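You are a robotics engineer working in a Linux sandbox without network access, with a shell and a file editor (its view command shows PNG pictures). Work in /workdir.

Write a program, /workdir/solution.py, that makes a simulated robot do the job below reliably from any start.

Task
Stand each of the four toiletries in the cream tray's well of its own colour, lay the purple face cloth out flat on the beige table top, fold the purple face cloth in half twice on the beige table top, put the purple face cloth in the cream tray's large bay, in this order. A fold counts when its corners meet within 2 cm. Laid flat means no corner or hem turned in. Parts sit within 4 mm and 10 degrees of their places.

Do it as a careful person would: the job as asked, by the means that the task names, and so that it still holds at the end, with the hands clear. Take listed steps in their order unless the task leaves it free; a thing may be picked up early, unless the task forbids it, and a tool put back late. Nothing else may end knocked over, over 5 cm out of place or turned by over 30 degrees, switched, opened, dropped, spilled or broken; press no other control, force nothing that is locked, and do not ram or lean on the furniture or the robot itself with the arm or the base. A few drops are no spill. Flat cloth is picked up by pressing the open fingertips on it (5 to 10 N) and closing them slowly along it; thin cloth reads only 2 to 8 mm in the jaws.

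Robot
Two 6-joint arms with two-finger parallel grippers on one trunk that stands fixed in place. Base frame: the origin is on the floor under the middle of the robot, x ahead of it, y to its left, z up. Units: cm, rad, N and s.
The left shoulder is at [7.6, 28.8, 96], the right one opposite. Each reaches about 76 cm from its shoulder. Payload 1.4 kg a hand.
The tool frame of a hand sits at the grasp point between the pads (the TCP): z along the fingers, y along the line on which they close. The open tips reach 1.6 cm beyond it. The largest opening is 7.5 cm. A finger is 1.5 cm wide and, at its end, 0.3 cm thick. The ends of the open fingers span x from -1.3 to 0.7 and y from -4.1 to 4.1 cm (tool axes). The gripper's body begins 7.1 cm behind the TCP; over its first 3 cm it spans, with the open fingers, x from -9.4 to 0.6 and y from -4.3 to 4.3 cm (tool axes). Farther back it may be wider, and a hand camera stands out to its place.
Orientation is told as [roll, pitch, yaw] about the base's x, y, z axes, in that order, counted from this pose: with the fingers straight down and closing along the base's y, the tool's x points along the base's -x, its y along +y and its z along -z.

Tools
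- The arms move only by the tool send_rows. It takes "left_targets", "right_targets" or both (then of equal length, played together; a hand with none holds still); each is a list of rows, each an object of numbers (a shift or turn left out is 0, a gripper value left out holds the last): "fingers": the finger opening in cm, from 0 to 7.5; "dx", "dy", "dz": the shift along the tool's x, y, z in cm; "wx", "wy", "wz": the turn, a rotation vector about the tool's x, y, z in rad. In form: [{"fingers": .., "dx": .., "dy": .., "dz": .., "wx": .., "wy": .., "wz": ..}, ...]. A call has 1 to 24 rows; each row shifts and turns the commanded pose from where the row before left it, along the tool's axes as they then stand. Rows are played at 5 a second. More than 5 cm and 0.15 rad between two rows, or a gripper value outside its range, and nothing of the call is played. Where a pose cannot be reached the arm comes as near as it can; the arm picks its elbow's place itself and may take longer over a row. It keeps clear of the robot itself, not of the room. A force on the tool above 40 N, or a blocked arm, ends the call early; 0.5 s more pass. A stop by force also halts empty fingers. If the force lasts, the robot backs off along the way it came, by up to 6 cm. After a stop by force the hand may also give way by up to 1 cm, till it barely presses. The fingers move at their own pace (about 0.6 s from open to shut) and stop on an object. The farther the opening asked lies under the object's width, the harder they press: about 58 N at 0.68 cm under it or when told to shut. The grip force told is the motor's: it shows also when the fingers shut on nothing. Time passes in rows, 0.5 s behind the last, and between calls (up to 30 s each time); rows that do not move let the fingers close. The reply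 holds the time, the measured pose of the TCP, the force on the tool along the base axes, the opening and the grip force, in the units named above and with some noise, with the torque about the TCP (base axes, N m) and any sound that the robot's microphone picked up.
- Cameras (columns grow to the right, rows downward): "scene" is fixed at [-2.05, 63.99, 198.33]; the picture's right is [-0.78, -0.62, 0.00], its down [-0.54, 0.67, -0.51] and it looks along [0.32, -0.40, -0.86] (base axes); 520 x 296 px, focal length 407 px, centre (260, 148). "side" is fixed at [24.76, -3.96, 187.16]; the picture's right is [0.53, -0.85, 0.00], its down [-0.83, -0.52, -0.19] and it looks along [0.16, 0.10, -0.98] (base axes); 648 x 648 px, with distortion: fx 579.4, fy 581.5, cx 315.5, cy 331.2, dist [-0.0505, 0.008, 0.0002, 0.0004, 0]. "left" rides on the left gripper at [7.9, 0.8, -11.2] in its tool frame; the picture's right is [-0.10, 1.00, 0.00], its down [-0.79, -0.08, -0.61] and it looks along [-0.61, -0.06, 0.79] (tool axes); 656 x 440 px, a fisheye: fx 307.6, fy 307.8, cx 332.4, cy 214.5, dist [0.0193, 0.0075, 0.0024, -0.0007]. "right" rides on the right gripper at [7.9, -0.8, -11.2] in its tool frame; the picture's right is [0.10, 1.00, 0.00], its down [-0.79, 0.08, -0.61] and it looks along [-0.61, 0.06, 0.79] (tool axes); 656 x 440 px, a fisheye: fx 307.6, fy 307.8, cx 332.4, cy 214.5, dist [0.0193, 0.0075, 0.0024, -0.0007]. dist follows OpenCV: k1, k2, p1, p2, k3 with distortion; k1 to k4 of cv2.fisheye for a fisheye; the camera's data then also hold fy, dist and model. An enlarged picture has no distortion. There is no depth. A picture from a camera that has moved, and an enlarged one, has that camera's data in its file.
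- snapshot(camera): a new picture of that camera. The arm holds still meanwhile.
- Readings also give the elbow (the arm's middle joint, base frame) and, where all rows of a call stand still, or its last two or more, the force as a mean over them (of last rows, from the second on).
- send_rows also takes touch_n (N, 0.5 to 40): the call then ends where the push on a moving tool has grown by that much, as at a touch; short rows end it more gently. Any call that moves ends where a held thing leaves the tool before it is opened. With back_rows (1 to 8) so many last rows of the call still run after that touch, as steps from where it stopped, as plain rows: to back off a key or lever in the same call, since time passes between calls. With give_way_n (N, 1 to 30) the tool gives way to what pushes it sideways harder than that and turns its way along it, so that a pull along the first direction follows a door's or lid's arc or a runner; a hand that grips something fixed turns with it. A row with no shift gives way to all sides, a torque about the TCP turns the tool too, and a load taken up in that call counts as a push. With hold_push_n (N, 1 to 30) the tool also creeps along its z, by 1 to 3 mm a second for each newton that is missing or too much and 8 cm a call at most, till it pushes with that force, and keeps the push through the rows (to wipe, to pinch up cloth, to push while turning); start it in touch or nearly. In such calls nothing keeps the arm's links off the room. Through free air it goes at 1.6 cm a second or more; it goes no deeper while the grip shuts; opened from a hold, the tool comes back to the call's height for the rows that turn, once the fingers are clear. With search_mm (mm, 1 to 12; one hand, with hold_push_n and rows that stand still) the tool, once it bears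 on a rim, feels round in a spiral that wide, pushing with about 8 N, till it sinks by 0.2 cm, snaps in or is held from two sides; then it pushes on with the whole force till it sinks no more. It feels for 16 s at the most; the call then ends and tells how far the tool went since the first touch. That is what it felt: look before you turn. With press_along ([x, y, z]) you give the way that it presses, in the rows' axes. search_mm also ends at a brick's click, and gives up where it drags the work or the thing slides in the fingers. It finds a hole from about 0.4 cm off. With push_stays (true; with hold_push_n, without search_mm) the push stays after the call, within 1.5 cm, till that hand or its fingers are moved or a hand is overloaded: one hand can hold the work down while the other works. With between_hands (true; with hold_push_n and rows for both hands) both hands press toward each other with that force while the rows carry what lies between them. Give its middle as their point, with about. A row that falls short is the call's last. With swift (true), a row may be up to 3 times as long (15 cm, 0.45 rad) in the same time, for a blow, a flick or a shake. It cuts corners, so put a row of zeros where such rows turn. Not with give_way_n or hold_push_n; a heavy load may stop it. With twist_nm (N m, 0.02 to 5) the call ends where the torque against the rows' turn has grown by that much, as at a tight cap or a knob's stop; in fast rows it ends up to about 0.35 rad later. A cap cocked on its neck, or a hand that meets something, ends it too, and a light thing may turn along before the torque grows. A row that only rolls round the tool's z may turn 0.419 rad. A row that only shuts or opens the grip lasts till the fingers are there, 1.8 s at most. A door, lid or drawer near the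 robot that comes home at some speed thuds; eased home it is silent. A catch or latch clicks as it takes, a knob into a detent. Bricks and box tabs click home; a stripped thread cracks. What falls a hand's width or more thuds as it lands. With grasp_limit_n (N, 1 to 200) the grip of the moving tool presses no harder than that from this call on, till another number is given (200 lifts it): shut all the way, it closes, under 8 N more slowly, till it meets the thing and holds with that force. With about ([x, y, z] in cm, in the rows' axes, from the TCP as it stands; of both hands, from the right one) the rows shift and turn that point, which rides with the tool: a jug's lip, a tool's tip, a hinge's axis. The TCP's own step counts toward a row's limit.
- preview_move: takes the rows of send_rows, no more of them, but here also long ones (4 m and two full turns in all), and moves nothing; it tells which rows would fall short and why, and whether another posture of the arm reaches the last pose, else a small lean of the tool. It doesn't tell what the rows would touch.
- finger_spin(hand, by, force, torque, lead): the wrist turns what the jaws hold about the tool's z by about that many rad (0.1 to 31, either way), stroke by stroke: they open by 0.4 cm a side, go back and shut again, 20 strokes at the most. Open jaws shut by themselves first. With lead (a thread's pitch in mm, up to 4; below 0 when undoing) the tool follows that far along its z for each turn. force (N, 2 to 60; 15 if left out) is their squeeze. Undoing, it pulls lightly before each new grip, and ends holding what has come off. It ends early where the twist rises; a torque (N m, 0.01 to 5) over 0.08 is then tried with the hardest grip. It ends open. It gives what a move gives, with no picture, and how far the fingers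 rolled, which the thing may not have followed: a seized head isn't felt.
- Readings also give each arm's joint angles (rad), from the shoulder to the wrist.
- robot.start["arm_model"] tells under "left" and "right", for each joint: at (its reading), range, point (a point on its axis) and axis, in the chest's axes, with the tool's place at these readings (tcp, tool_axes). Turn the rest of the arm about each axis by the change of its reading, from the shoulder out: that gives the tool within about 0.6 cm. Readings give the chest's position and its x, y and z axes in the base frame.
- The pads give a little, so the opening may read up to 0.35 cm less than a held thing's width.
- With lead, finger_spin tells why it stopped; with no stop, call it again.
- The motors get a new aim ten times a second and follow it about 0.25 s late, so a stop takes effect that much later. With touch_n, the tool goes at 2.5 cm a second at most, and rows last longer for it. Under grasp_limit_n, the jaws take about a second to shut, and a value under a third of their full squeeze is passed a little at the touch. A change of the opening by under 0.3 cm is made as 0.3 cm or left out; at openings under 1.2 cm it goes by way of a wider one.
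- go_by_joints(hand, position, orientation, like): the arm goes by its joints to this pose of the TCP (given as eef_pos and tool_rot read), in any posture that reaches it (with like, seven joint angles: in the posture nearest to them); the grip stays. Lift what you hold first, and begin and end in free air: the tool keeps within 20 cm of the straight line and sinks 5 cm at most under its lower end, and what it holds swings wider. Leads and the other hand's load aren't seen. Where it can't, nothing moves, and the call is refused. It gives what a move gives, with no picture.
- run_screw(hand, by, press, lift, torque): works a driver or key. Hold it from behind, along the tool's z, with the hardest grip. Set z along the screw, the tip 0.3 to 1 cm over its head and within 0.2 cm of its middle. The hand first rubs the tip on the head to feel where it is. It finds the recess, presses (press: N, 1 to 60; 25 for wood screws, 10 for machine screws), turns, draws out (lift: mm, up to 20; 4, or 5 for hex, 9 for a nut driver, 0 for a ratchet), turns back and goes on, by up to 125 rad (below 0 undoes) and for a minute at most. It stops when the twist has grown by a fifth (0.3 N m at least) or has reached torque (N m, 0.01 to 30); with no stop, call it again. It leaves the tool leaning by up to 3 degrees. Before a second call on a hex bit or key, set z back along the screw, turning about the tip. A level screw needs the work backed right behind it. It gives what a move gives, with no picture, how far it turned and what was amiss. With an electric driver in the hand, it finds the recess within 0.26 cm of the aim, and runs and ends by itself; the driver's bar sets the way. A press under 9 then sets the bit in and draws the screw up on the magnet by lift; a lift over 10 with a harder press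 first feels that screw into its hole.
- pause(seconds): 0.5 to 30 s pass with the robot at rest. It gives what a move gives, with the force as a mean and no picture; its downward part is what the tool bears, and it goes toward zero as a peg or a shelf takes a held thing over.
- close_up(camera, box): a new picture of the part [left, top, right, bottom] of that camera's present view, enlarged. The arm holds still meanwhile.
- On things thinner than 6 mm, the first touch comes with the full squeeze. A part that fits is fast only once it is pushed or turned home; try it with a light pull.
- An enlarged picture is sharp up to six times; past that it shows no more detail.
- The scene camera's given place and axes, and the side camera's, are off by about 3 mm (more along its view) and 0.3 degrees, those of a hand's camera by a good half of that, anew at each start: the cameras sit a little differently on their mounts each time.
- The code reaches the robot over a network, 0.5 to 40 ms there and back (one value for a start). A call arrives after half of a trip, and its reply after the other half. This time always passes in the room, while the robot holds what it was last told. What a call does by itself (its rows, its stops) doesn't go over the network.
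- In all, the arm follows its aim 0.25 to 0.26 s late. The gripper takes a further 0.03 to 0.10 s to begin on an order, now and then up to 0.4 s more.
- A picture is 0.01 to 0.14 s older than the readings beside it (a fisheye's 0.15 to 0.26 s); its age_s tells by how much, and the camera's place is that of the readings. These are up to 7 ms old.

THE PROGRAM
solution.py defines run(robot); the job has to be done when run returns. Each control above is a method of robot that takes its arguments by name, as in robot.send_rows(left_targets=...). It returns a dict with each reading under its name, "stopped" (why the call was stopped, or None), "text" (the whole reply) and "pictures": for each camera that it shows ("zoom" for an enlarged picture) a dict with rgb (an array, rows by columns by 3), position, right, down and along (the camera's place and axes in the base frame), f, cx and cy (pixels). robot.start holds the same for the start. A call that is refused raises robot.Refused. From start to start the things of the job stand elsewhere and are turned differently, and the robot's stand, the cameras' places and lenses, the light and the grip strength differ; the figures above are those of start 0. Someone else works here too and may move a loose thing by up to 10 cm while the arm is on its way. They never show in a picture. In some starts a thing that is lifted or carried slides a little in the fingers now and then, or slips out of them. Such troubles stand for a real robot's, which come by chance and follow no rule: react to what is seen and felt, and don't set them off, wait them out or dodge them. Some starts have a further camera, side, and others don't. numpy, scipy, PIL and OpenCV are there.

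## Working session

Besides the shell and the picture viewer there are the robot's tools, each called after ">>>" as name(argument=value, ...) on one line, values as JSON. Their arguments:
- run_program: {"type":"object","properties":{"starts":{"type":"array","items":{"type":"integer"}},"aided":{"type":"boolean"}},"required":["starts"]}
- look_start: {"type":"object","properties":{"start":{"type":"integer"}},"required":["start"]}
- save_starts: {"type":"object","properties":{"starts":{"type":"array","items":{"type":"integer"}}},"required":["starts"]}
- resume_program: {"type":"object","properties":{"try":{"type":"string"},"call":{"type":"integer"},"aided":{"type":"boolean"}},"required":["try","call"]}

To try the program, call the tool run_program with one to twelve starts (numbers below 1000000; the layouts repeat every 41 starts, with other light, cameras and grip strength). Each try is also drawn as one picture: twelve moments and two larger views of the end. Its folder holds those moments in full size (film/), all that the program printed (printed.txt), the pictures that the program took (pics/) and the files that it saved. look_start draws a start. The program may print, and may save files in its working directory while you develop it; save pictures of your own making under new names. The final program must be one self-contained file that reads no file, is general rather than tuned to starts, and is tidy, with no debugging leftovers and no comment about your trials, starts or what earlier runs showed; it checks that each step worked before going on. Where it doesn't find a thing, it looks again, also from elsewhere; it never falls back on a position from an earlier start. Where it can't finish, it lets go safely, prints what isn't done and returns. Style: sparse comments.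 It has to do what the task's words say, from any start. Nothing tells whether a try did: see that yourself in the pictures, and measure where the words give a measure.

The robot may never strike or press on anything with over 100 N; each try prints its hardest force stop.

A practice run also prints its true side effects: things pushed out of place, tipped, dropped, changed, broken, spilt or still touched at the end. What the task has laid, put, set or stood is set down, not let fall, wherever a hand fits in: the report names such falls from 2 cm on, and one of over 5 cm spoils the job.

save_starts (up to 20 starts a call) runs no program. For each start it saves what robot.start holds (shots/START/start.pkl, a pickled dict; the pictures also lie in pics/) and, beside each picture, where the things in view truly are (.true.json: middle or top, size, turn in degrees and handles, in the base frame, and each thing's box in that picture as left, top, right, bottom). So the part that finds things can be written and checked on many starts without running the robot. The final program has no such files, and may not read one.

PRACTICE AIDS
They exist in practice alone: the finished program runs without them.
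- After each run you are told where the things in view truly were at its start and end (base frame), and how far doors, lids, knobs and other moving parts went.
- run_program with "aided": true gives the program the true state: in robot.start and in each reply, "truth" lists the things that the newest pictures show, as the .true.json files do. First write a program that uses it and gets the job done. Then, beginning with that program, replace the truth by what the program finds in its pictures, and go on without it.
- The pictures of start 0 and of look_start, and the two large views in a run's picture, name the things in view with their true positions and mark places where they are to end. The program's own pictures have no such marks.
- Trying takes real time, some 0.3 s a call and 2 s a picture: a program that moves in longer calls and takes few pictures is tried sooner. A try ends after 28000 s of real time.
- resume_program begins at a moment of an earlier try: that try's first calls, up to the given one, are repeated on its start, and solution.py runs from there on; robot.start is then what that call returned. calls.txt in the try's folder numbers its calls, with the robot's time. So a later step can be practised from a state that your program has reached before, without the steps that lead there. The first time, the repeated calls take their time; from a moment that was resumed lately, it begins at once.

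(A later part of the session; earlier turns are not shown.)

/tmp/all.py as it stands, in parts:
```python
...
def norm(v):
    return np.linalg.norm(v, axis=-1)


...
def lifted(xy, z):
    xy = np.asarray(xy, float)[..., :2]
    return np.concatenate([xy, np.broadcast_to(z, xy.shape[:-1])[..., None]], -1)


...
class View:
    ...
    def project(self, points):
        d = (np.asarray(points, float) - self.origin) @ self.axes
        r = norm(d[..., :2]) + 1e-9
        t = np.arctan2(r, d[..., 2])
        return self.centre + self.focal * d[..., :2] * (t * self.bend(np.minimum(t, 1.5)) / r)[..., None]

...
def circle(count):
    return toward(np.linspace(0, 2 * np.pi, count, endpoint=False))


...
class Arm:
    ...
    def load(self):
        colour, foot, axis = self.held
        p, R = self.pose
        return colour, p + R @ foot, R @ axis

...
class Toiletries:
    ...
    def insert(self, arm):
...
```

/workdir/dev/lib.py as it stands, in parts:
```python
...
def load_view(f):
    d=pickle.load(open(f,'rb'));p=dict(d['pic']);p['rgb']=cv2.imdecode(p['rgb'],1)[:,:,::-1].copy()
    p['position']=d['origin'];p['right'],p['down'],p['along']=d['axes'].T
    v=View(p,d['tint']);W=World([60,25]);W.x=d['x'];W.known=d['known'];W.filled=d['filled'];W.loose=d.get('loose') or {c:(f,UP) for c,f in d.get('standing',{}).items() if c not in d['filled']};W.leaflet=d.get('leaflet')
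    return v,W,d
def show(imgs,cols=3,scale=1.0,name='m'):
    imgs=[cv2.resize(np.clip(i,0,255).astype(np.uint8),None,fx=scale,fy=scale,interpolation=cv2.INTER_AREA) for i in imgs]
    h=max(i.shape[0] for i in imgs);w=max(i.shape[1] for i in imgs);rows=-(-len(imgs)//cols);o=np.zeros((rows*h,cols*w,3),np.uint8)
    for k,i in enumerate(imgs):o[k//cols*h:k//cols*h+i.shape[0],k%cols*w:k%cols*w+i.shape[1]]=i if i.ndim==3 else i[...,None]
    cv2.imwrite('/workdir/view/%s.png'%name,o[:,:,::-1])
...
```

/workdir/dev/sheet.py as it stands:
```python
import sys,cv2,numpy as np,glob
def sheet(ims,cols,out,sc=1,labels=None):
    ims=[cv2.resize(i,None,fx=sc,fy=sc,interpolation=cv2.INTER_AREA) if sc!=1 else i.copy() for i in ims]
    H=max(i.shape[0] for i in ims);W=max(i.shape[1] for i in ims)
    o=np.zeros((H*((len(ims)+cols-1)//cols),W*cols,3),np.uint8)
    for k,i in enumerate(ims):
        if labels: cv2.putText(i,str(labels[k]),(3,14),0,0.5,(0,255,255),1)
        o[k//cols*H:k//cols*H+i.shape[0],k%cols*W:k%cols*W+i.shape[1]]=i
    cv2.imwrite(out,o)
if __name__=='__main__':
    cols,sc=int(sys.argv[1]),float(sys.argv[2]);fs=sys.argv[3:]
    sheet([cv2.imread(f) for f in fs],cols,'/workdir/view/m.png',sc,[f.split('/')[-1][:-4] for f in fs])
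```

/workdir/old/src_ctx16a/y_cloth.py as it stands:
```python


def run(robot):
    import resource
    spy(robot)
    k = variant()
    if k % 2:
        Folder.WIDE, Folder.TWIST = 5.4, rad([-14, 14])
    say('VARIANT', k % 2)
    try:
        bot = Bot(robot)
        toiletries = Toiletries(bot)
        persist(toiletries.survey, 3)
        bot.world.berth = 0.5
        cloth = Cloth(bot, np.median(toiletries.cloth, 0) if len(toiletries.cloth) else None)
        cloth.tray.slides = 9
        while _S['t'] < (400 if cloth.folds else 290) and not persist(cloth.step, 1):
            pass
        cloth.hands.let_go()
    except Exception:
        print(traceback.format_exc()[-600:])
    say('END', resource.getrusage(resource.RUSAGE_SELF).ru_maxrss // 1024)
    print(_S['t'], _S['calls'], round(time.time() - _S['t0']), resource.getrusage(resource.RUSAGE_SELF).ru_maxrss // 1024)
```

```bash
cd /workdir; grep -n "TABLE_SIZE\s*=\|KIT_HALF\s*=\|BAY_HALF\s*=\|FLOOR_Z" src/c_world.py src/b_view.py src/a_geo.py | head
```

```text
src/c_world.py:126:        return lifted(placed(self.pose('kit'), well(colour)), FLOOR_Z)
src/c_world.py:137:        return FLOOR_Z if any(box_distance(within(pose, xy), half) < 0 for pose, half in trays) else TABLE_Z
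src/a_geo.py:12:TABLE_SIZE = np.array([80.0, 122.0])
src/a_geo.py:13:FLOOR_Z = 74.4
src/a_geo.py:16:KIT_HALF = np.array([14.5, 16.0])
src/a_geo.py:18:BAY_HALF = np.array([9.6, 15.4])
```

```bash
cd /workdir; python3 dev/sheet.py 6 0.8 runs/072_start300/c*_o.png runs/072_start301/c{09,12,15,20,24,26,28}_o.png; ls runs/072_start300/c*_o.png | wc -l
```

```text
16
```

View /workdir/view/m.png

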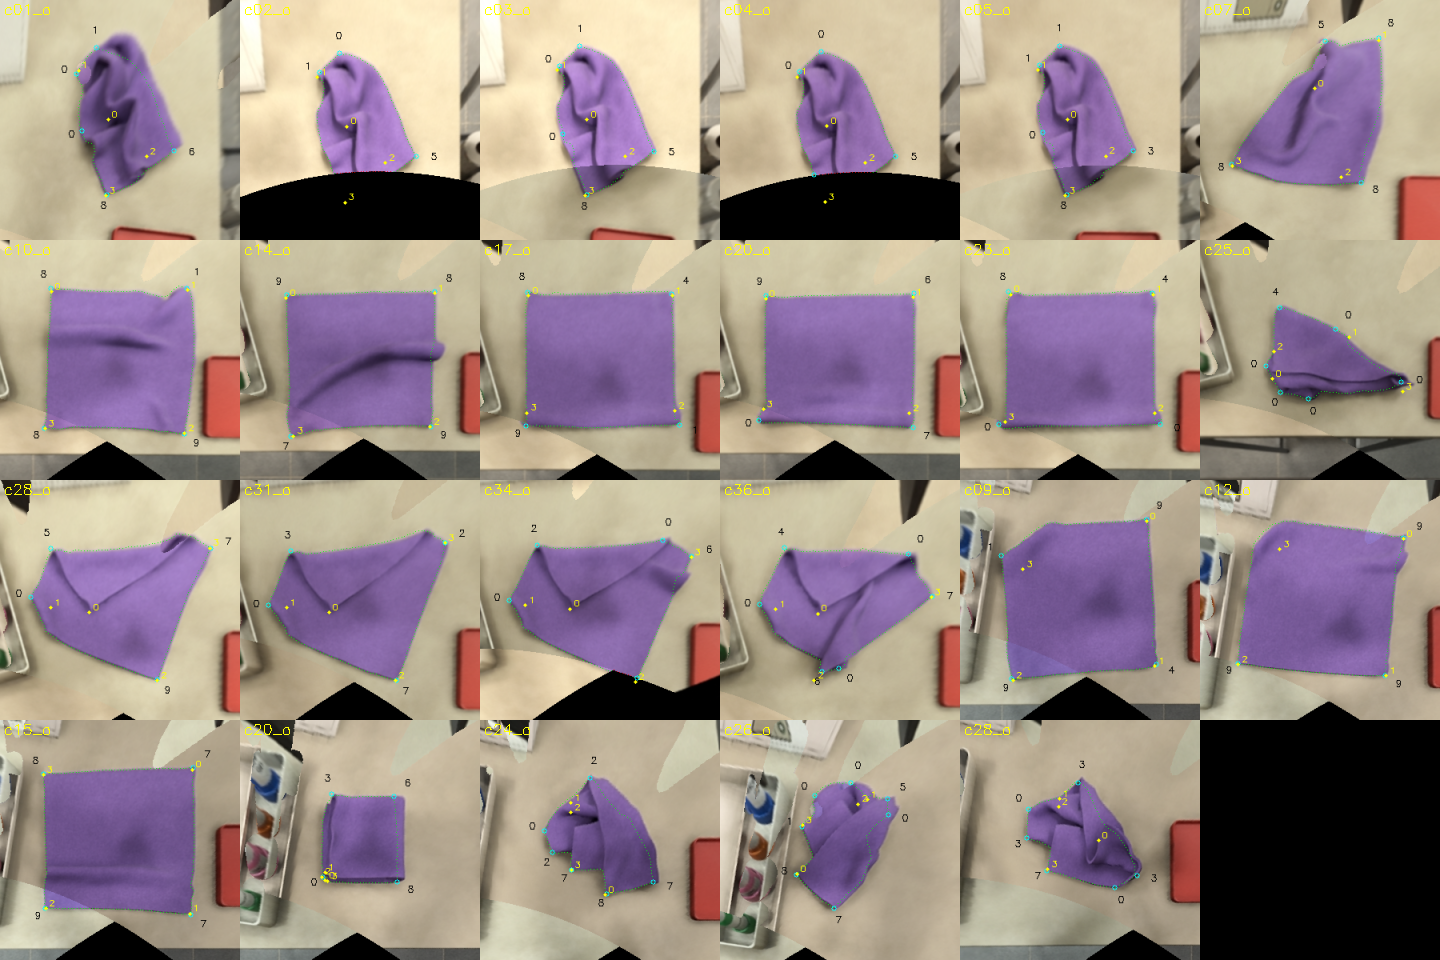

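```bash
cd /workdir; awk '$1>=335 && $1<=450' runs/072_start300/log.txt | grep -v look | cut -c1-210 | grep -v shape | tail -62
```

```text
335.7   send 207 [('l', 3, [46.67, 5.14, 78.58], 3.49, [0.0, -0.0, 1.0]), ('r', 3, [44.1, -16.89, 78.58], 3.5, [-0.0, 0.0, 1.0])] 
337.8   send 208 [('l', 6, [46.46, 5.24, 75.67], 3.49, [6.0, -3.0, 8.0]), ('r', 6, [44.03, -16.79, 75.88], 3.49, [4.0, 2.0, 10.0])] 
343.8   send 209 [('l', 2, [46.25, 4.51, 75.69], 0.44, [-0.0, -1.0, 7.0]), ('r', 2, [43.98, -16.54, 75.9], 0.77, [1.0, 1.0, 10.0])] 
343.8  PINCH [('l', 0.44, [-0.3, -0.9, 74.2], [-0.0, -1.0, 7.0], -31, 10), ('r', 0.77, [0.0, 0.5, 74.3], [1.0, 1.0, 10.0], 18, 0)]
348.4   send 210 [('l', 18, [58.65, 3.27, 107.78], 0.44, [6.0, -4.0, 3.0]), ('r', 18, [59.41, -17.55, 107.67], 0.41, [3.0, 1.0, 2.0])] 
350.1   send 211 [('l', 2, [59.24, 3.56, 108.68], 0.44, [-3.0, -0.0, -1.0]), ('r', 2, [59.31, -18.26, 107.71], 0.41, [4.0, 1.0, 1.0])] 
350.1 stretch 211 21.68 20.79 False
351.4   send 212 [('l', 2, [59.12, 3.7, 108.06], 0.44, [12.0, -6.0, 4.0]), ('r', 2, [59.22, -18.61, 108.0], 0.41, [3.0, 3.0, 2.0])] 
351.4 stretch 212 23.68 21.23 False
353.5   send 213 [('l', 6, [59.19, 3.46, 106.29], 0.44, [1.0, -0.0, 1.0]), ('r', 6, [59.21, -18.33, 106.04], 0.41, [-1.0, -0.0, -1.0])] 
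358.4   send 214 [('l', 20, [31.0, 2.57, 76.43], 0.44, [2.0, -3.0, -1.0]), ('r', 20, [31.09, -17.87, 76.3], 0.41, [3.0, 2.0, 1.0])] 
359.8   send 215 [('l', 2, [30.78, 3.09, 76.5], 3.55, [0.0, -0.0, -0.0]), ('r', 2, [30.9, -18.07, 76.33], 3.5, [2.0, 1.0, -0.0])] 
361.2   send 216 [('l', 3, [30.7, 3.27, 83.19], 3.55, [-0.0, 1.0, -4.0]), ('r', 3, [30.95, -18.15, 83.05], 3.5, [0.0, 0.0, -2.0])] 
363.6   send 217 [('l', 7, [33.68, 7.29, 101.18], 7.5, [1.0, -2.0, -0.0]), ('r', 7, [33.27, -22.19, 101.09], 7.5, [-0.0, 1.0, -2.0])] 
363.6 OUTLINE 10 seen 1.0 area 0.92 open 0.9 [[57.1, 3.6, 75.0], [57.4, -23.6, 74.3], [28.7, -23.0, 74.3], [29.7, 4.9, 74.7]] call 219
363.6 STAGE 219 0 None 0 [27.2, 27.4, 27.9, 28.7, 38.9, 39.7] [[57.1, 3.6, 75.0], [57.4, -23.6, 74.3], [28.7, -23.0, 74.3], [29.7, 4.9, 74.7]]
368.3   send 220 [('l', 9, [30.72, 3.52, 82.86], 7.5, [-0.0, 1.0, 1.0]), ('r', 9, [30.27, -22.05, 82.77], 7.5, [1.0, -0.0, 1.0])] 
368.3  close left 11 shift [-0.07 -0.32] 0.91 true 0.23
368.3  close right 12 shift [0.08 0.28] 0.95 true 0.33
371.3   send 223 [('l', 3, [30.73, 3.51, 78.6], 3.5, [1.0, -0.0, 1.0]), ('r', 3, [29.81, -21.65, 78.79], 3.5, [1.0, -1.0, 2.0])] 
373.4   send 224 [('l', 6, [30.85, 3.28, 75.74], 3.49, [3.0, -3.0, 10.0]), ('r', 6, [30.19, -21.48, 75.79], 3.5, [0.0, -0.0, 20.0])] 
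375.4   send 225 [('l', 2, [30.78, 3.19, 75.8], 0.0, [1.0, -0.0, 10.0]), ('r', 2, [30.11, -21.25, 75.8], 0.37, [0.0, 0.0, 19.0])] 
375.4  PINCH [('l', 0.0, [0.0, -0.3, 74.2], [1.0, -0.0, 10.0], -47, 0), ('r', 0.37, [0.1, 0.4, 74.2], [0.0, 0.0, 19.0], 19, 0)]
376.8   send 226 [('l', 2, [30.62, 3.03, 75.79], 3.47, [0.0, -1.0, 10.0])] 
378.4   send 227 [('l', 4, [30.63, 2.91, 81.75], 3.5, [-2.0, 2.0, -2.0])] 
380.9   send 228 [('l', 8, [30.92, 3.57, 82.68], 7.5, [4.0, -3.0, -1.0])] 
380.9  close left 13 shift [-0.08 -0.25] 0.79 true 0.27
382.9   send 230 [('l', 3, [31.14, 3.0, 78.93], 3.5, [-0.0, -0.0, 1.0])] 
384.9   send 231 [('l', 6, [31.22, 3.16, 75.75], 3.5, [-0.0, -2.0, 13.0])] 
390.9   send 232 [('l', 2, [31.29, 3.2, 75.74], 0.65, [-0.0, -1.0, 10.0])] 
390.9  PINCH [('l', 0.65, [0.2, 0.1, 74.1], [-0.0, -1.0, 10.0], -92, 0)]
396.6   send 233 [('l', 22, [59.15, 4.08, 107.93], 0.39, [-0.0, -0.0, 1.0]), ('r', 22, [59.12, -19.17, 108.06], 0.37, [-6.0, -2.0, -4.0])] 
397.9   send 234 [('l', 2, [58.94, 4.75, 108.48], 0.39, [-2.0, -1.0, -1.0]), ('r', 2, [59.13, -19.74, 107.79], 0.37, [-6.0, 1.0, -4.0])] 
397.9 stretch 234 25.05 23.47 False
399.9   send 235 [('l', 6, [59.15, 4.52, 105.98], 0.39, [1.0, -0.0, 0.0]), ('r', 6, [59.27, -19.44, 105.81], 0.37, [-3.0, -1.0, -2.0])] 
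404.8   send 236 [('l', 20, [31.32, 4.41, 76.45], 0.39, [3.0, -2.0, 0.0]), ('r', 20, [31.11, -19.1, 76.14], 0.36, [2.0, 0.0, -0.0])] 
406.2   send 237 [('l', 2, [31.15, 4.56, 76.5], 3.49, [-0.0, 0.0, 0.0]), ('r', 2, [30.9, -19.18, 76.17], 3.47, [-0.0, -0.0, 1.0])] 
407.7   send 238 [('l', 3, [31.07, 4.62, 83.04], 3.49, [1.0, -0.0, -3.0]), ('r', 3, [30.83, -19.13, 82.73], 3.47, [0.0, 0.0, -2.0])] 
410.1   send 239 [('l', 7, [33.53, 7.08, 101.15], 7.5, [1.0, -1.0, -1.0]), ('r', 7, [33.66, -22.0, 100.83], 7.46, [-1.0, 0.0, -2.0])] 
410.1 OUTLINE 14 seen 1.0 area 0.91 open 0.89 [[55.1, 8.2, 74.9], [56.0, -21.5, 74.3], [29.3, -20.6, 74.5], [27.5, 6.8, 74.4]] call 241
410.1 STAGE 241 0 None 0 [26.7, 27.5, 27.6, 29.7, 38.7, 40.2] [[55.1, 8.2, 74.9], [56.0, -21.5, 74.3], [29.3, -20.6, 74.5], [27.5, 6.8, 74.4]]
415.7   send 242 [('l', 10, [53.72, 7.32, 83.0], 7.5, [-5.0, 2.0, -0.0]), ('r', 10, [54.64, -20.45, 83.24], 7.46, [-9.0, -1.0, -1.0])] 
415.7  close left 15 shift [-0.17  0.21] 0.82 true 0.47
415.7  close right 16 shift [-0.4 -0.1] 0.86 true 0.14
418.8   send 245 [('l', 3, [53.47, 7.11, 78.6], 3.49, [1.0, -1.0, 0.0]), ('r', 3, [54.07, -20.45, 78.59], 3.47, [-3.0, -1.0, 0.0])] 
420.8   send 246 [('l', 6, [53.45, 7.2, 75.66], 3.49, [2.0, -0.0, 7.0]), ('r', 6, [53.97, -20.22, 75.77], 3.47, [6.0, 0.0, 8.0])] 
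426.8   send 247 [('l', 2, [53.7, 6.61, 75.7], 0.27, [-0.0, -1.0, 6.0]), ('r', 2, [53.91, -19.74, 75.76], 0.36, [2.0, 1.0, 6.0])] 
426.8  PINCH [('l', 0.27, [0.4, -0.7, 74.4], [-0.0, -1.0, 6.0], -26, 20), ('r', 0.36, [-0.1, 0.6, 74.3], [2.0, 1.0, 6.0], 11, 10)]
431.7   send 248 [('l', 20, [26.71, 5.64, 109.24], 0.27, [-1.0, 1.0, -0.0]), ('r', 20, [26.16, -20.12, 109.44], 0.36, [2.0, 3.0, 3.0])] 
433.0   send 249 [('l', 2, [26.7, 6.21, 109.27], 0.27, [-4.0, 2.0, -6.0]), ('r', 2, [26.01, -20.91, 109.28], 0.36, [0.0, 2.0, 1.0])] 
433.0 stretch 249 26.77 26.16 True
434.2   send 250 [('l', 2, [26.88, 6.42, 109.38], 0.27, [4.0, -6.0, 4.0]), ('r', 2, [26.17, -21.35, 109.37], 0.36, [-0.0, 2.0, 1.0])] 
434.2 stretch 250 28.77 26.77 True
436.2   send 251 [('l', 6, [26.92, 6.13, 106.98], 0.27, [1.0, -0.0, 0.0]), ('r', 6, [26.27, -20.7, 106.97], 0.36, [1.0, 0.0, 1.0])] 
441.3   send 252 [('l', 21, [57.03, 5.93, 76.26], 0.27, [1.0, -2.0, 1.0]), ('r', 21, [57.27, -20.46, 76.41], 0.36, [9.0, 4.0, -2.0])] 
443.2   send 253 [('l', 2, [56.99, 6.0, 76.21], 3.47, [-2.0, 1.0, 1.0]), ('r', 2, [57.22, -20.51, 76.08], 3.45, [3.0, 1.0, -0.0])] 
444.6   send 254 [('l', 3, [56.8, 6.02, 82.28], 3.47, [-3.0, -0.0, -3.0]), ('r', 3, [56.9, -20.28, 82.24], 3.47, [-4.0, -2.0, -2.0])] 
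448.0   send 255 [('l', 11, [33.77, 7.31, 101.13], 7.46, [2.0, -1.0, 1.0]), ('r', 11, [33.5, -21.96, 101.05], 7.46, [2.0, 0.0, 1.0])] 
448.0 OUTLINE 17 seen 1.0 area 0.91 open 0.89 [[59.3, 6.6, 75.1], [59.4, -22.1, 74.3], [36.3, -22.7, 74.3], [35.9, 6.9, 74.3]] call 257
448.0 STAGE 257 0 None 0 [23.1, 23.4, 28.7, 29.6, 37.2, 37.3] [[59.3, 6.6, 75.1], [59.4, -22.1, 74.3], [36.3, -22.7, 74.3], [35.9, 6.9, 74.3]]
```

```bash
cd /workdir; cat dev/lib.py; cat dev/f5.py; cat dev/crop.py; ls runs/072_start307 | tr '\n' ' ' | cut -c1-1500
```

```text
import sys,glob,pickle,time
sys.path[:0]=['/workdir/dev']
from sheet import sheet
for _f in sorted(glob.glob('/workdir/src/[a-w]_*.py')): exec(compile(open(_f).read(),_f,'exec'))
np.set_printoptions(suppress=True,linewidth=220,precision=2)


def load_view(f):
    d=pickle.load(open(f,'rb'));p=dict(d['pic']);p['rgb']=cv2.imdecode(p['rgb'],1)[:,:,::-1].copy()
    p['position']=d['origin'];p['right'],p['down'],p['along']=d['axes'].T
    v=View(p,d['tint']);W=World([60,25]);W.x=d['x'];W.known=d['known'];W.filled=d['filled'];W.loose=d.get('loose') or {c:(f,UP) for c,f in d.get('standing',{}).items() if c not in d['filled']};W.leaflet=d.get('leaflet')
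    return v,W,d
def show(imgs,cols=3,scale=1.0,name='m'):
    imgs=[cv2.resize(np.clip(i,0,255).astype(np.uint8),None,fx=scale,fy=scale,interpolation=cv2.INTER_AREA) for i in imgs]
    h=max(i.shape[0] for i in imgs);w=max(i.shape[1] for i in imgs);rows=-(-len(imgs)//cols);o=np.zeros((rows*h,cols*w,3),np.uint8)
    for k,i in enumerate(imgs):o[k//cols*h:k//cols*h+i.shape[0],k%cols*w:k%cols*w+i.shape[1]]=i if i.ndim==3 else i[...,None]
    cv2.imwrite('/workdir/view/%s.png'%name,o[:,:,::-1])
def draw(o,C=None,size=300,half=24,marks=()):
    g=np.stack(np.meshgrid(np.linspace(half,-half,size),np.linspace(half,-half,size)),-1)[...,::-1]+o.centre
    im=np.zeros((size,size,3))
    for v in o.views[::-1]:
        s=v.at(v.raw,lifted(g,74.3));ok=np.isfinite(s[...,0])&((v.at(v.hidden,lifted(g,74.3))<.5)|(im.sum(2)==0));im[ok]=s[ok]
    im=im.astype(np.uint8).copy();px=lambda p:tuple(((half-(np.array(p)[:2]-o.centre))[::-1]*size/2/half).astype(int).tolist())
    for p,s in zip(o.ring[::3],o.seen[::3]):im[min(max(px(p)[1],0),size-1),min(max(px(p)[0],0),size-1)]=(0,255,0) if s else (255,0,0)
    for c in o.corners:cv2.circle(im,px(c.at),3,(0,255,255),1);cv2.putText(im,'%.0f'%(10*c.squareness),px(c.at-3*c.inward),0,.4,(0,0,0),1)
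    if C is not None:
        for i,p in enumerate(C):cv2.circle(im,px(p),2,(255,255,0),-1);cv2.putText(im,str(i),px(np.array(p[:2])+[.5,-.7]),0,.35,(255,255,0),1)
    for p in marks:cv2.drawMarker(im,px(p),(255,0,0),1,8,1)
    return im


def raw_view(f):
    """view with its read pose, arm with its readings, and the saved record"""
    import re,os
    v,W,d=load_view(f);run=os.path.dirname(f);n=int(f[-7:-4])
    line=[l for l in open(run+'/log.txt') if ' look %d '%n in l][0];sl=np.radians(np.array(re.search(r'sl \[(.*?)\]',line).group(1).split(),float))
    start=pickle.load(open('/workdir/shots/%d/start.pkl'%(int(run.split('start')[1])%41),'rb'));arm=Arm(d['arm'],start,W);k=W.SLOT[d['arm']];x=W.x
    arm.slack=sl;p,R=d['pose'];arm.read_p,arm.read_R=p,R
    for _ in range(3):
        arm.read_q=arm.kin.inverse(arm.read_p,arm.read_R)[0];s,r=arm.error(arm.read_q,x[k:k+6],sl);arm.read_p,arm.read_R=p-s,r.T@R
    v.read_origin=arm.read_p+arm.read_R@(R.T@(v.origin-p)-x[k+9:k+12]);v.read_axes=arm.read_R@turn(x[k+6:k+9]).T@R.T@v.axes
    arm.held=d['held'];return v,arm,W,d
"""silhouette features of fresh stacks against the truth; regression of e"""
import sys,re,glob,ast,pickle
import numpy as np
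sys.path.insert(0,'/workdir/dev')
from lib import *
rows=[]
for f in sorted(sum([glob.glob('/workdir/runs/%s*/log.txt'%p) for p in sys.argv[1:]],[])):
    d=f[:-7];k=None;lo=None
    for l in open(f):
        if 'OUTLINE' in l:k=int(l.split()[2])
        if ' LOWER' in l: t=ast.literal_eval(l[l.index('[('):l.index(')]')+2])[0];first=lo[-1] if lo else t[1];lo=(t[1],t[2],t[3],float(l.split('hem')[1].split()[0]),first)
        if (' FOLD 2' in l or ' STACK' in l) and lo:
            a=np.array(ast.literal_eval(l.split('L2..4')[1].split('spread')[0].strip()))[:,:2];sp=float(l.split('spread')[1])
            L1=np.array(ast.literal_eval(l.split('L1')[1].split('L2')[0].strip()))[:2]
            o=pickle.load(open(d+'o%02d.pkl'%k,'rb'))
            O=Outline.__new__(Outline);O.ring=o['ring'];c,g=O.box();q=near_and_far(c);mid=c.mean(0)
            left=unit((q[:,0]-q[:,1]).sum(0)-left_of(q[0]-q[1]).sum(0));s=np.sign((L1-mid)@left)
            P=np.c_[(O.ring-mid)@-left_of(left),s*(O.ring-mid)@left]
            P=P-0
            ar=cv2.contourArea(O.ring.astype(np.float32))
            kk=norm(c-L1).argmin()
            rows.append([float(d.split('start')[1][:3].strip('/')),sp,*a.ravel(),breadth(P,2,6),breadth(P,-6,-2),breadth(P[:,::-1],-6,-2),breadth(P[:,::-1],2,6),ar**.5,g[kk],*lo]);lo=None
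R=np.array(rows);np.save('/workdir/view/f5.npy',R)
R=R[np.argsort(R[:,1])]
print('start spread | L2 L3 L4 | Uopen Uloop Vnear Vspine root gap | lower tip opening hem first')
for r in R:print('%3d %4.1f | %4.1f %4.1f  %4.1f %4.1f  %4.1f %4.1f | %5.2f %5.2f %5.2f %5.2f %5.2f %3.1f | %5.2f %3.1f %4.2f %4.1f %5.2f'%tuple(r))
R=R[(R[:,1]<4.5)]
q=R[:,5];a=R[:,3]
for name,cols in (('L',[14]),('tip',[15]),('L,tip',[14,15]),('L,tip,a',[14,15,3]),('L,tip,a,open',[14,15,3,16]),('L,tip,a,hem',[14,15,3,17]),('tip,a,first',[15,3,18])):
    X=np.c_[np.ones(len(R)),R[:,cols]-R[:,cols].mean(0)];w=np.linalg.lstsq(X,q,rcond=None)[0]
    print(name,w.round(2),R[:,cols].mean(0).round(2),'sd',(np.sum((X@w-q)**2)/(len(R)-len(w)))**.5)
"""crop.py COLS RUN:n.. : the purple part of hand views, enlarged"""
import sys,pickle,cv2,numpy as np
ims=[]
for a in sys.argv[2:]:
    r,n=a.split(':');d=pickle.load(open('/workdir/runs/%s/v%03d.pkl'%(r,int(n)),'rb'))
    im=cv2.imdecode(d['pic']['rgb'],1);b,g,rr=[im[...,i].astype(int) for i in range(3)]
    m=((b-g>18)&(rr-g>6)).astype(np.uint8);n_,l,s,_=cv2.connectedComponentsWithStats(m);x,y,w,h=s[1+s[1:,4].argmax(),:4]
    c=im[max(y-12,0):y+h+12,max(x-12,0):x+w+12];f=min(640/c.shape[1],420/c.shape[0]);c=cv2.resize(c,None,fx=f,fy=f,interpolation=cv2.INTER_CUBIC)
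    c=np.clip(c*(130/np.median(im[m>0][:,0]))*1.25,0,255).astype(np.uint8)
    o=np.zeros((420,640,3),np.uint8);o[:c.shape[0],:c.shape[1]]=c[:420,:640];cv2.putText(o,a,(5,18),0,.6,(0,255,255),1);ims.append(o)
C=int(sys.argv[1]);ims+=[ims[0]*0]*(-len(ims)%C)
cv2.imwrite('/workdir/view/m.png',np.vstack([np.hstack(ims[i:i+C]) for i in range(0,len(ims),C)]))
c01_o.png c02_o.png c03_n.png c04_n.png c05_o.png c06_o.png c07_o.png c08_o.png c09_o.png calls.txt film film.png log.txt o01.pkl o02.pkl o05.pkl o06.pkl o07.pkl o08.pkl o09.pkl pics printed.txt solution.py v001.pkl v002.pkl v003.pkl v004.pkl v005.pkl v006.pkl v007.pkl v008.pkl v009.pkl v010.pkl v011.pkl v012.pkl v013.pkl v014.pkl v015.pkl v016.pkl v017.pkl v018.pkl v019.pkl v020.pkl v021.pkl v022.pkl v023.pkl v024.pkl v025.pkl v026.pkl v027.pkl v028.pkl v029.pkl v030.pkl v031.pkl v032.pkl v033.pkl v034.pkl v035.pkl v036.pkl v037.pkl v038.pkl v039.pkl v040.pkl v041.pkl v042.pkl v043.pkl v044.pkl v045.pkl v046.pkl v047.pkl v048.pkl v049.pkl v050.pkl v051.pkl v052.pkl v053.pkl v054.pkl v055.pkl 
```

```bash
cd /workdir; export OMP_NUM_THREADS=1; cat > dev/fin.py <<'E'
"""fin.py RUN:k .. : views of outline k, enlarged, with true corners"""
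import sys;sys.path.insert(0,'/workdir/dev')
from lib import *
ims=[]
for a in sys.argv[1:]:
    r,k=a.split(':');o=pickle.load(open('/workdir/runs/%s/o%02d.pkl'%(r,int(k)),'rb'));C=np.array(o['T']['own_corners'])
    for n in o['views'][-2:]:
        v,W,d=load_view('/workdir/runs/%s/v%03d.pkl'%(r,n));uv=v.project(lifted(o['centre'],75.5));h=13*v.focal[0]/norm(lifted(o['centre'],75.5)-v.origin)
        M=np.array([[180/h,0,180-uv[0]*180/h],[0,180/h,180-uv[1]*180/h]]);im=cv2.warpAffine(v.raw,M,(360,360),flags=cv2.INTER_CUBIC)
        im=np.clip(im*1.25,0,255).astype(np.uint8)
        for i,c in enumerate(C[np.argsort(C[:,2])]):
            p=M@np.r_[v.project(c),1];cv2.circle(im,(int(p[0]),int(p[1])),2,[(255,0,0),(255,255,0),(0,255,0),(0,255,255)][i],-1)
        cv2.putText(im,a[4:],(5,18),0,.5,(255,255,0),1);ims.append(im)
show(ims,4)
E
python3 dev/fin.py 072_start304:13 072_start305:10 072_start306:17 072_start307:9 072_start309:11 072_start307:7
```

```text
(no output)
```

View /workdir/view/m.png

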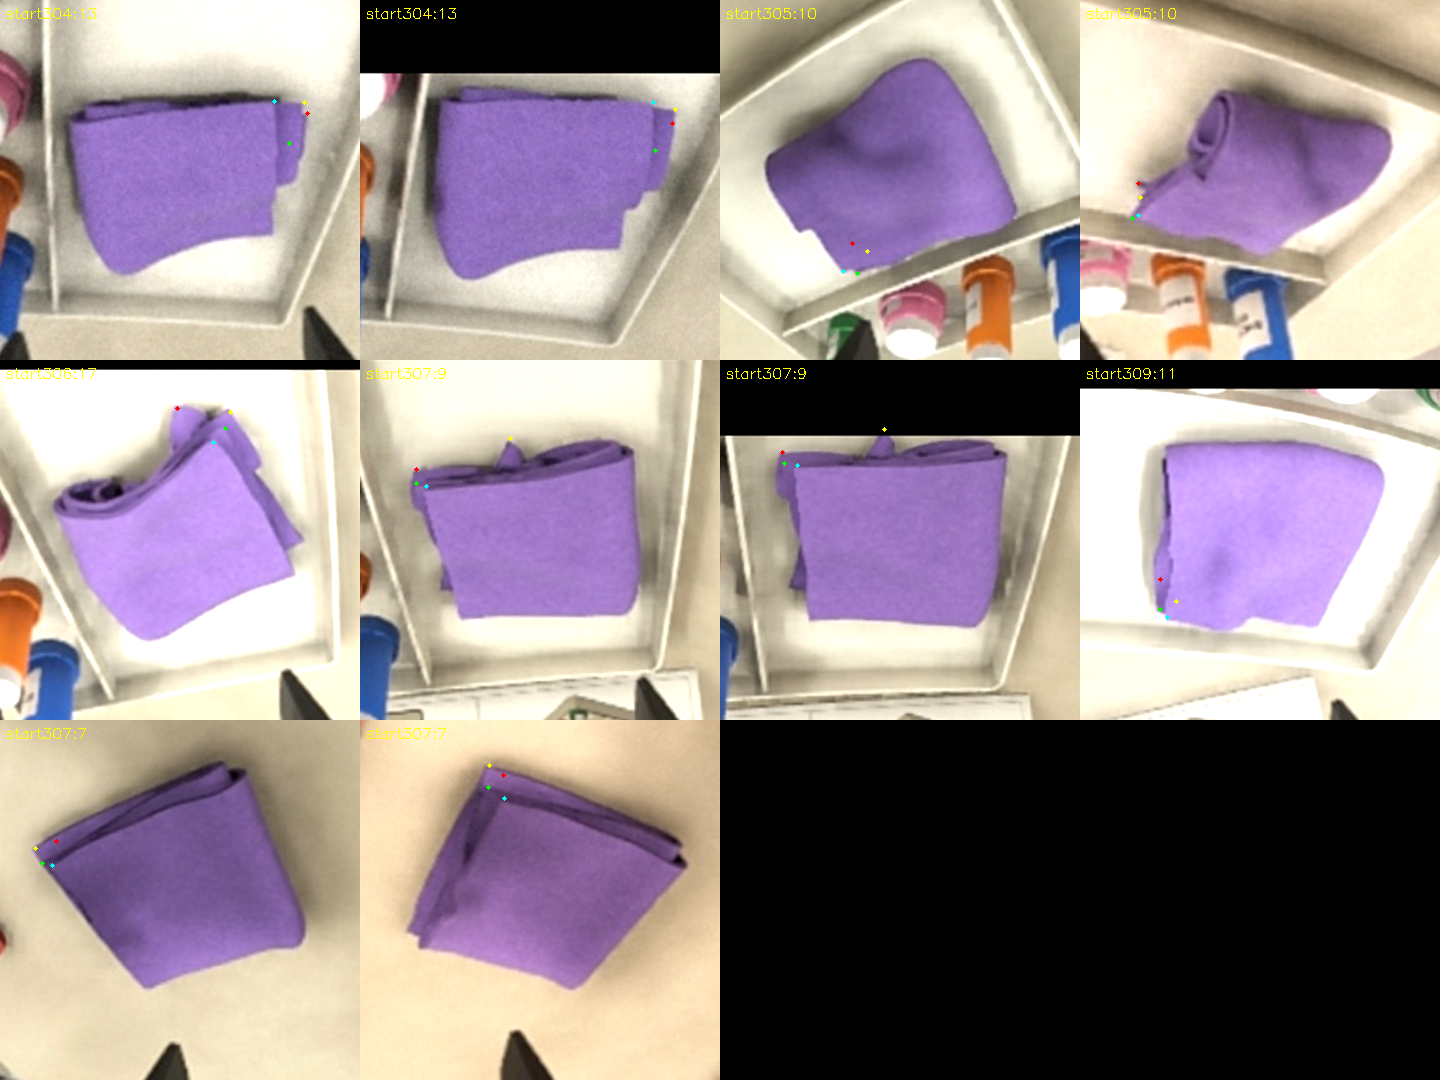

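```bash
cd /workdir; cat src/y_cloth.py; grep -ln "diagonal" old/*.py old/*/*.py | head -20; cat src/e_arm.py | sed -n 1,140p
```

```text
SC = dict(H1=Scoop(2.3, 2.3, 7.0, rad([17, 24]), 1.0), H2=Scoop(1.5, 2.2, 5.6, rad([23, 38]), 0.9), H3=Scoop(1.3, 4.4, 6.6, rad([20, 30]), 1.0),
          P1=Scoop(2.3, 2.6, 7.0, rad([17, 28]), 1.0))


def stack_trial(cloth, kind):
    bot, hands, folder = cloth.bot, cloth.hands, cloth.folder
    o = cloth.look(); q = near_and_far(o.box()[0]); mid = q.mean((0, 1))
    say('STACK', kind, 'area', o.area / CLOTH_SIDE ** 2, *fold2(cloth.side))
    if kind is None:
        return
    sc = hands.SCOOPS[4] = SC[kind]
    opn, loop = q[:, 1 - cloth.side], q[:, cloth.side]
    if kind[0] == 'H':
        along = unit(loop[0] - opn[0]); edge = opn[0] + 6.5 * along
    else:
        along = unit(loop[1] - loop[0]); edge = loop[0] + 7.2 * along
    inward = left_of(along) * np.sign(left_of(along) @ (mid - edge))
    stops = [(sc.start, z, sc.rolls[0], sc.opening) for z in (75.5, 81)] + [(sc.end + s, z, sc.rolls[1], 1) for s, z in folder.LIFT + [(-3, 76)]]
    options = []
    for arm, side in itertools.product(bot.arms, (1, -1)):
        c = hands.leans(arm, edge, inward, side, stops)
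        options.append((c.min() + 0.3 * (arm is bot.right), arm, tool(bearing(inward) + side * np.pi / 2, LEANS[c.argmin()])))
    cost, arm, R = min(options, key=lambda x: x[0])
    if not np.isfinite(cost):
        raise Trouble('no plan')
    bot.make_way(arm, edge)
    hands.scoop(arm, edge, inward, R, 4)
    at, R = arm.tip[:2], rolled(R, inward, max(sc.rolls[1], rad(30)))
    end = at + (sc.start + sc.opening / 2 - sc.end) * inward + ((33.5 - edge[0]) * inward[0] ** 2 * 0.7) * inward
    hands.carry({arm: [by_tip(lifted(at + s * inward, z), R) for s, z in folder.LIFT + [(5, 94)]]}, 3.0, 2)
    bot.look(arm)
    say(' HUNG', 'view', _S['n'], (corners() - arm.tip).round(1).tolist())
    hands.carry({arm: [by_tip(lifted(end + s * inward, z - 0.4), R) for s, z in folder.LAY]}, 2.0, 1)
    hands.slip_out(arm, -3 * inward, 5.0)
    cloth.centre = end + 2 * inward


def run(robot):
    import resource
    spy(robot)
    k = variant()
    say('VARIANT', k)
    try:
        bot = Bot(robot)
        toiletries = Toiletries(bot)
        persist(toiletries.survey, 3)
        bot.world.berth = 0.5
        cloth = Cloth(bot, np.median(toiletries.cloth, 0) if len(toiletries.cloth) else None)
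        cloth.tray.slides = 9
        real = cloth.even
        cloth.even = lambda o: real(o) or _S['t'] > 150
        while _S['t'] < (270 if cloth.folds else 230) and cloth.folds < 2:
            persist(cloth.step, 1)
        if cloth.folds == 2:
            trials = ['H1', 'H2', 'H3', 'P1'] if k % 2 else ['H3', 'H2', 'H1', 'P1']
            for j in range(8):
                if _S['t'] < 300:
                    persist(lambda: stack_trial(cloth, trials[(j + k // 2) % 4]), 1)
                    cloth.hands.let_go()
            stack_trial(cloth, None)
        cloth.hands.let_go()
    except Exception:
        print(traceback.format_exc()[-600:])
    say('END', resource.getrusage(resource.RUSAGE_SELF).ru_maxrss // 1024)
    print(_S['t'], _S['calls'], round(time.time() - _S['t0']), resource.getrusage(resource.RUSAGE_SELF).ru_maxrss // 1024)


def hand_shape(opening):
    """Balls (x, y, z, radius) that cover the hand and the space that its fingers close over, in tool axes."""
    balls = [(x, side * (opening / 2 + 0.08 * back), 1.6 - back, 0.3) for back in (0.3, 1.6, 3.1, 4.6, 6.1, 7.6)
             for x in np.linspace(0.4, -0.9 - 0.5 * back, 2 + int(back / 2.5)) for side in np.linspace(-1, 1, 9 if back < 2 else 3)]
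    balls += [(x, y, -8.1, 1.0) for x in np.linspace(-8.4, -0.4, 5) for y in np.linspace(-3.6, 3.6, 5)]
    balls += [(x, y, -11.5, 2.2) for x in (-7.4, -4.4, -1.4) for y in (-4, 0, 4)]
    return np.array(balls + [(-4.1, 0, -15, 4.5), (-4.1, 0, -21, 5), (3.5, 0, -13, 2), (7.9, 0, -11.2, 2.8)])


class Arm:
    """One arm's readings, and where its hand truly is once the joint offsets are allowed for."""
    GIVE = np.array([0, 0.24, 0.17, 0.45, 1.2, 0]) / 1000

    def __init__(self, name, start, world):
        self.name, self.world = name, world
        self.kin = Kinematics(start['arm_model'][name], np.array(start['chest position']))
        self.slack, self.tint, self.held, self.aim = np.zeros(6), None, None, None
        # The offsets tilt the hand but leave its grasp point true at a pose in the middle of the reach.
        self.middle = self.kin.inverse(lifted(self.kin.base + [33, 0], 90), DOWN)[0]
        p, _, points, axes = self.kin.forward(self.middle)
        self.zeroing, self.middle_sag = np.cross(axes, p - points).T, self.sag(self.middle)
        self.read(start)

    def read(self, reply):
        n = self.name
        self.read_p = np.array(reply[n + '_eef_pos'], float)
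        self.read_R = Rotation.from_euler('xyz', reply[n + '_tool_rot']).as_matrix() @ DOWN
        self.read_q = np.array(reply[n + '_joint angles'])[Kinematics.JOINTS]
        self.opening = reply[n + '_opening']
        self.force = np.array(reply.get(n + '_mean force', reply[n + '_contact_force']))

    def sag(self, q):
        """How far the hand's weight bends each joint."""
        p, R, points, axes = self.kin.forward(q)
        return self.GIVE * (np.cross(UP, p + R @ [-2, 0, -13] - points) * axes).sum(1)

    def error(self, q, offsets, slack):
        """The shift and turn from the pose that is read at these joint angles to the true one."""
        true = q + offsets + slack + self.sag(q) - self.middle_sag
        p, R, _, _ = self.kin.forward(np.array([q, true, self.middle, self.middle + offsets]))
        return p[1] - p[0] - (p[3] - p[2]), R[1] @ R[0].T

    def corrected(self, offsets, slack):
        shift, rotation = self.error(self.read_q, offsets, slack)
        return self.read_p + shift, rotation @ self.read_R

    @property
    def pose(self):
        return self.corrected(self.world.offsets(self.name), self.slack)

    @property
    def tip(self):
        p, R = self.pose
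        return p + R @ TIP

    def joints(self):
        return self.kin.refine(*self.pose, self.read_q, 3)[0]

    def heading(self, p):
        return bearing(np.asarray(p)[..., :2] - self.kin.base)

    def as_read(self, p, R):
        """What the readings will be when the hand truly has this pose."""
        offsets = self.world.offsets(self.name)
        q, margin = self.kin.inverse(p, R)
        shift, rotation = self.error(q - offsets if margin > -0.5 else self.read_q, offsets, self.slack)
        return p - shift, rotation.T @ R

    def load(self):
        colour, foot, axis = self.held
        p, R = self.pose
        return colour, p + R @ foot, R @ axis

    def hold(self, colour, foot, axis):
        p, R = self.pose
        self.held = colour, R.T @ (foot - p), R.T @ axis

    def notice_slide(self, opening_before):
        """Fingers that have closed further on their load have slid from its body to its cap."""
        if self.held and self.opening < opening_before - 0.3:
            colour, foot, axis = self.held
            self.held = colour, foot - axis * max(TOILETRIES[colour][1] + 0.5 + foot @ axis, 0), axis
            return True
        return False

    def holds(self):
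        """Whether the fingers still have the toiletry, if only by its cap."""
        return self.opening > 2 * TOILETRIES[self.held[0]][0] * CAP_SHARE - 0.5

    def balls(self, q, opening):
        p, R, joints, _ = self.kin.forward(q)
        shape = hand_shape(opening)
        forearm = joints[..., 3:4, :] + (joints[..., 2:3, :] - joints[..., 3:4, :]) * np.linspace(0, 1, 5)[:, None]
        centres = np.concatenate([p[..., None, :] + shape[:, :3] @ flipped(R), forearm], -2)
        return centres, np.r_[shape[:, 3], [4.5] * 5]

    def solve(self, p, R, elbow):
        """Joint angles for these poses, and which of them are within easy reach."""
        q, margin = self.kin.inverse(p, R)
        read = q - self.world.offsets(self.name)
        free = np.minimum(read - self.kin.range[:, 0], self.kin.range[:, 1] - read).min(-1)
        return q, (np.minimum(margin, free) > 0.04) & (q[..., 2] > elbow)

    def gaps(self, q, opening, ignore=(), flying=False):
        """The clearance of hand and forearm. When `flying`, the fingertips and the load must keep off the table too."""
        centres, radii = self.balls(q, opening)
        gaps = self.world.clearance(centres, ignore) - radii
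        gaps = np.where((radii > 0.5) | flying, np.minimum(gaps, centres[..., 2] - radii - TABLE_Z), gaps).min(-1)
        stand = np.maximum(centres[..., 0] - PLATE[0], centres[..., 2] - PLATE[2]) - radii
        gaps = np.where(stand.min(-1) > 1.2, gaps, np.minimum(gaps, -1))
        if flying and self.held:
            p, R = self.kin.forward(q)[:2]
            hull = p[..., None, :] + cylinder(*self.held, 0) @ flipped(R)
            gaps = np.minimum(gaps, np.minimum(self.world.clearance(hull, ignore), hull[..., 2] - TABLE_Z - 1).min(-1))
        return gaps

    def room(self, p, R, opening, ignore=(), elbow=0.8, flying=False):
        """The clearance at these poses; far below zero where they are out of easy reach."""
        q, good = self.solve(p, R, elbow)
        room = np.full(good.shape, -99.0)
        if good.any():
            room[good] = self.gaps(q[good], opening, ignore, flying)
        return room

    def column(self, q, levels):
        """Joint angles that raise the hand from `q` to each level, drawn in and leaned out only as the reach demands."""
        p, R = self.kin.forward(q)[:2]
        pull, lean = (a.ravel() for a in np.meshgrid([0, 0.7, 1.5, 2.5, 4, 6, 8, 11, 14, 18], rad([0, 6, 14, 25])))
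        out = lifted(toward(self.heading(p)), 0)
        raised, good = self.solve(lifted(p - pull[:, None] * out, 0) + levels[:, None, None] * UP,
                                  turn(lean[:, None] * np.cross(out, UP)) @ R, 0.7)
        best = np.where(good, pull + 25 * lean, np.inf).argmin(1)
        column = [q]
        for k, level in enumerate(levels):
            column.append(raised[k, best[k]] if level > p[2] + 0.3 and good[k].any() else column[-1])
        return np.array(column[1:])

    def route(self, p, R, opening, step):
```

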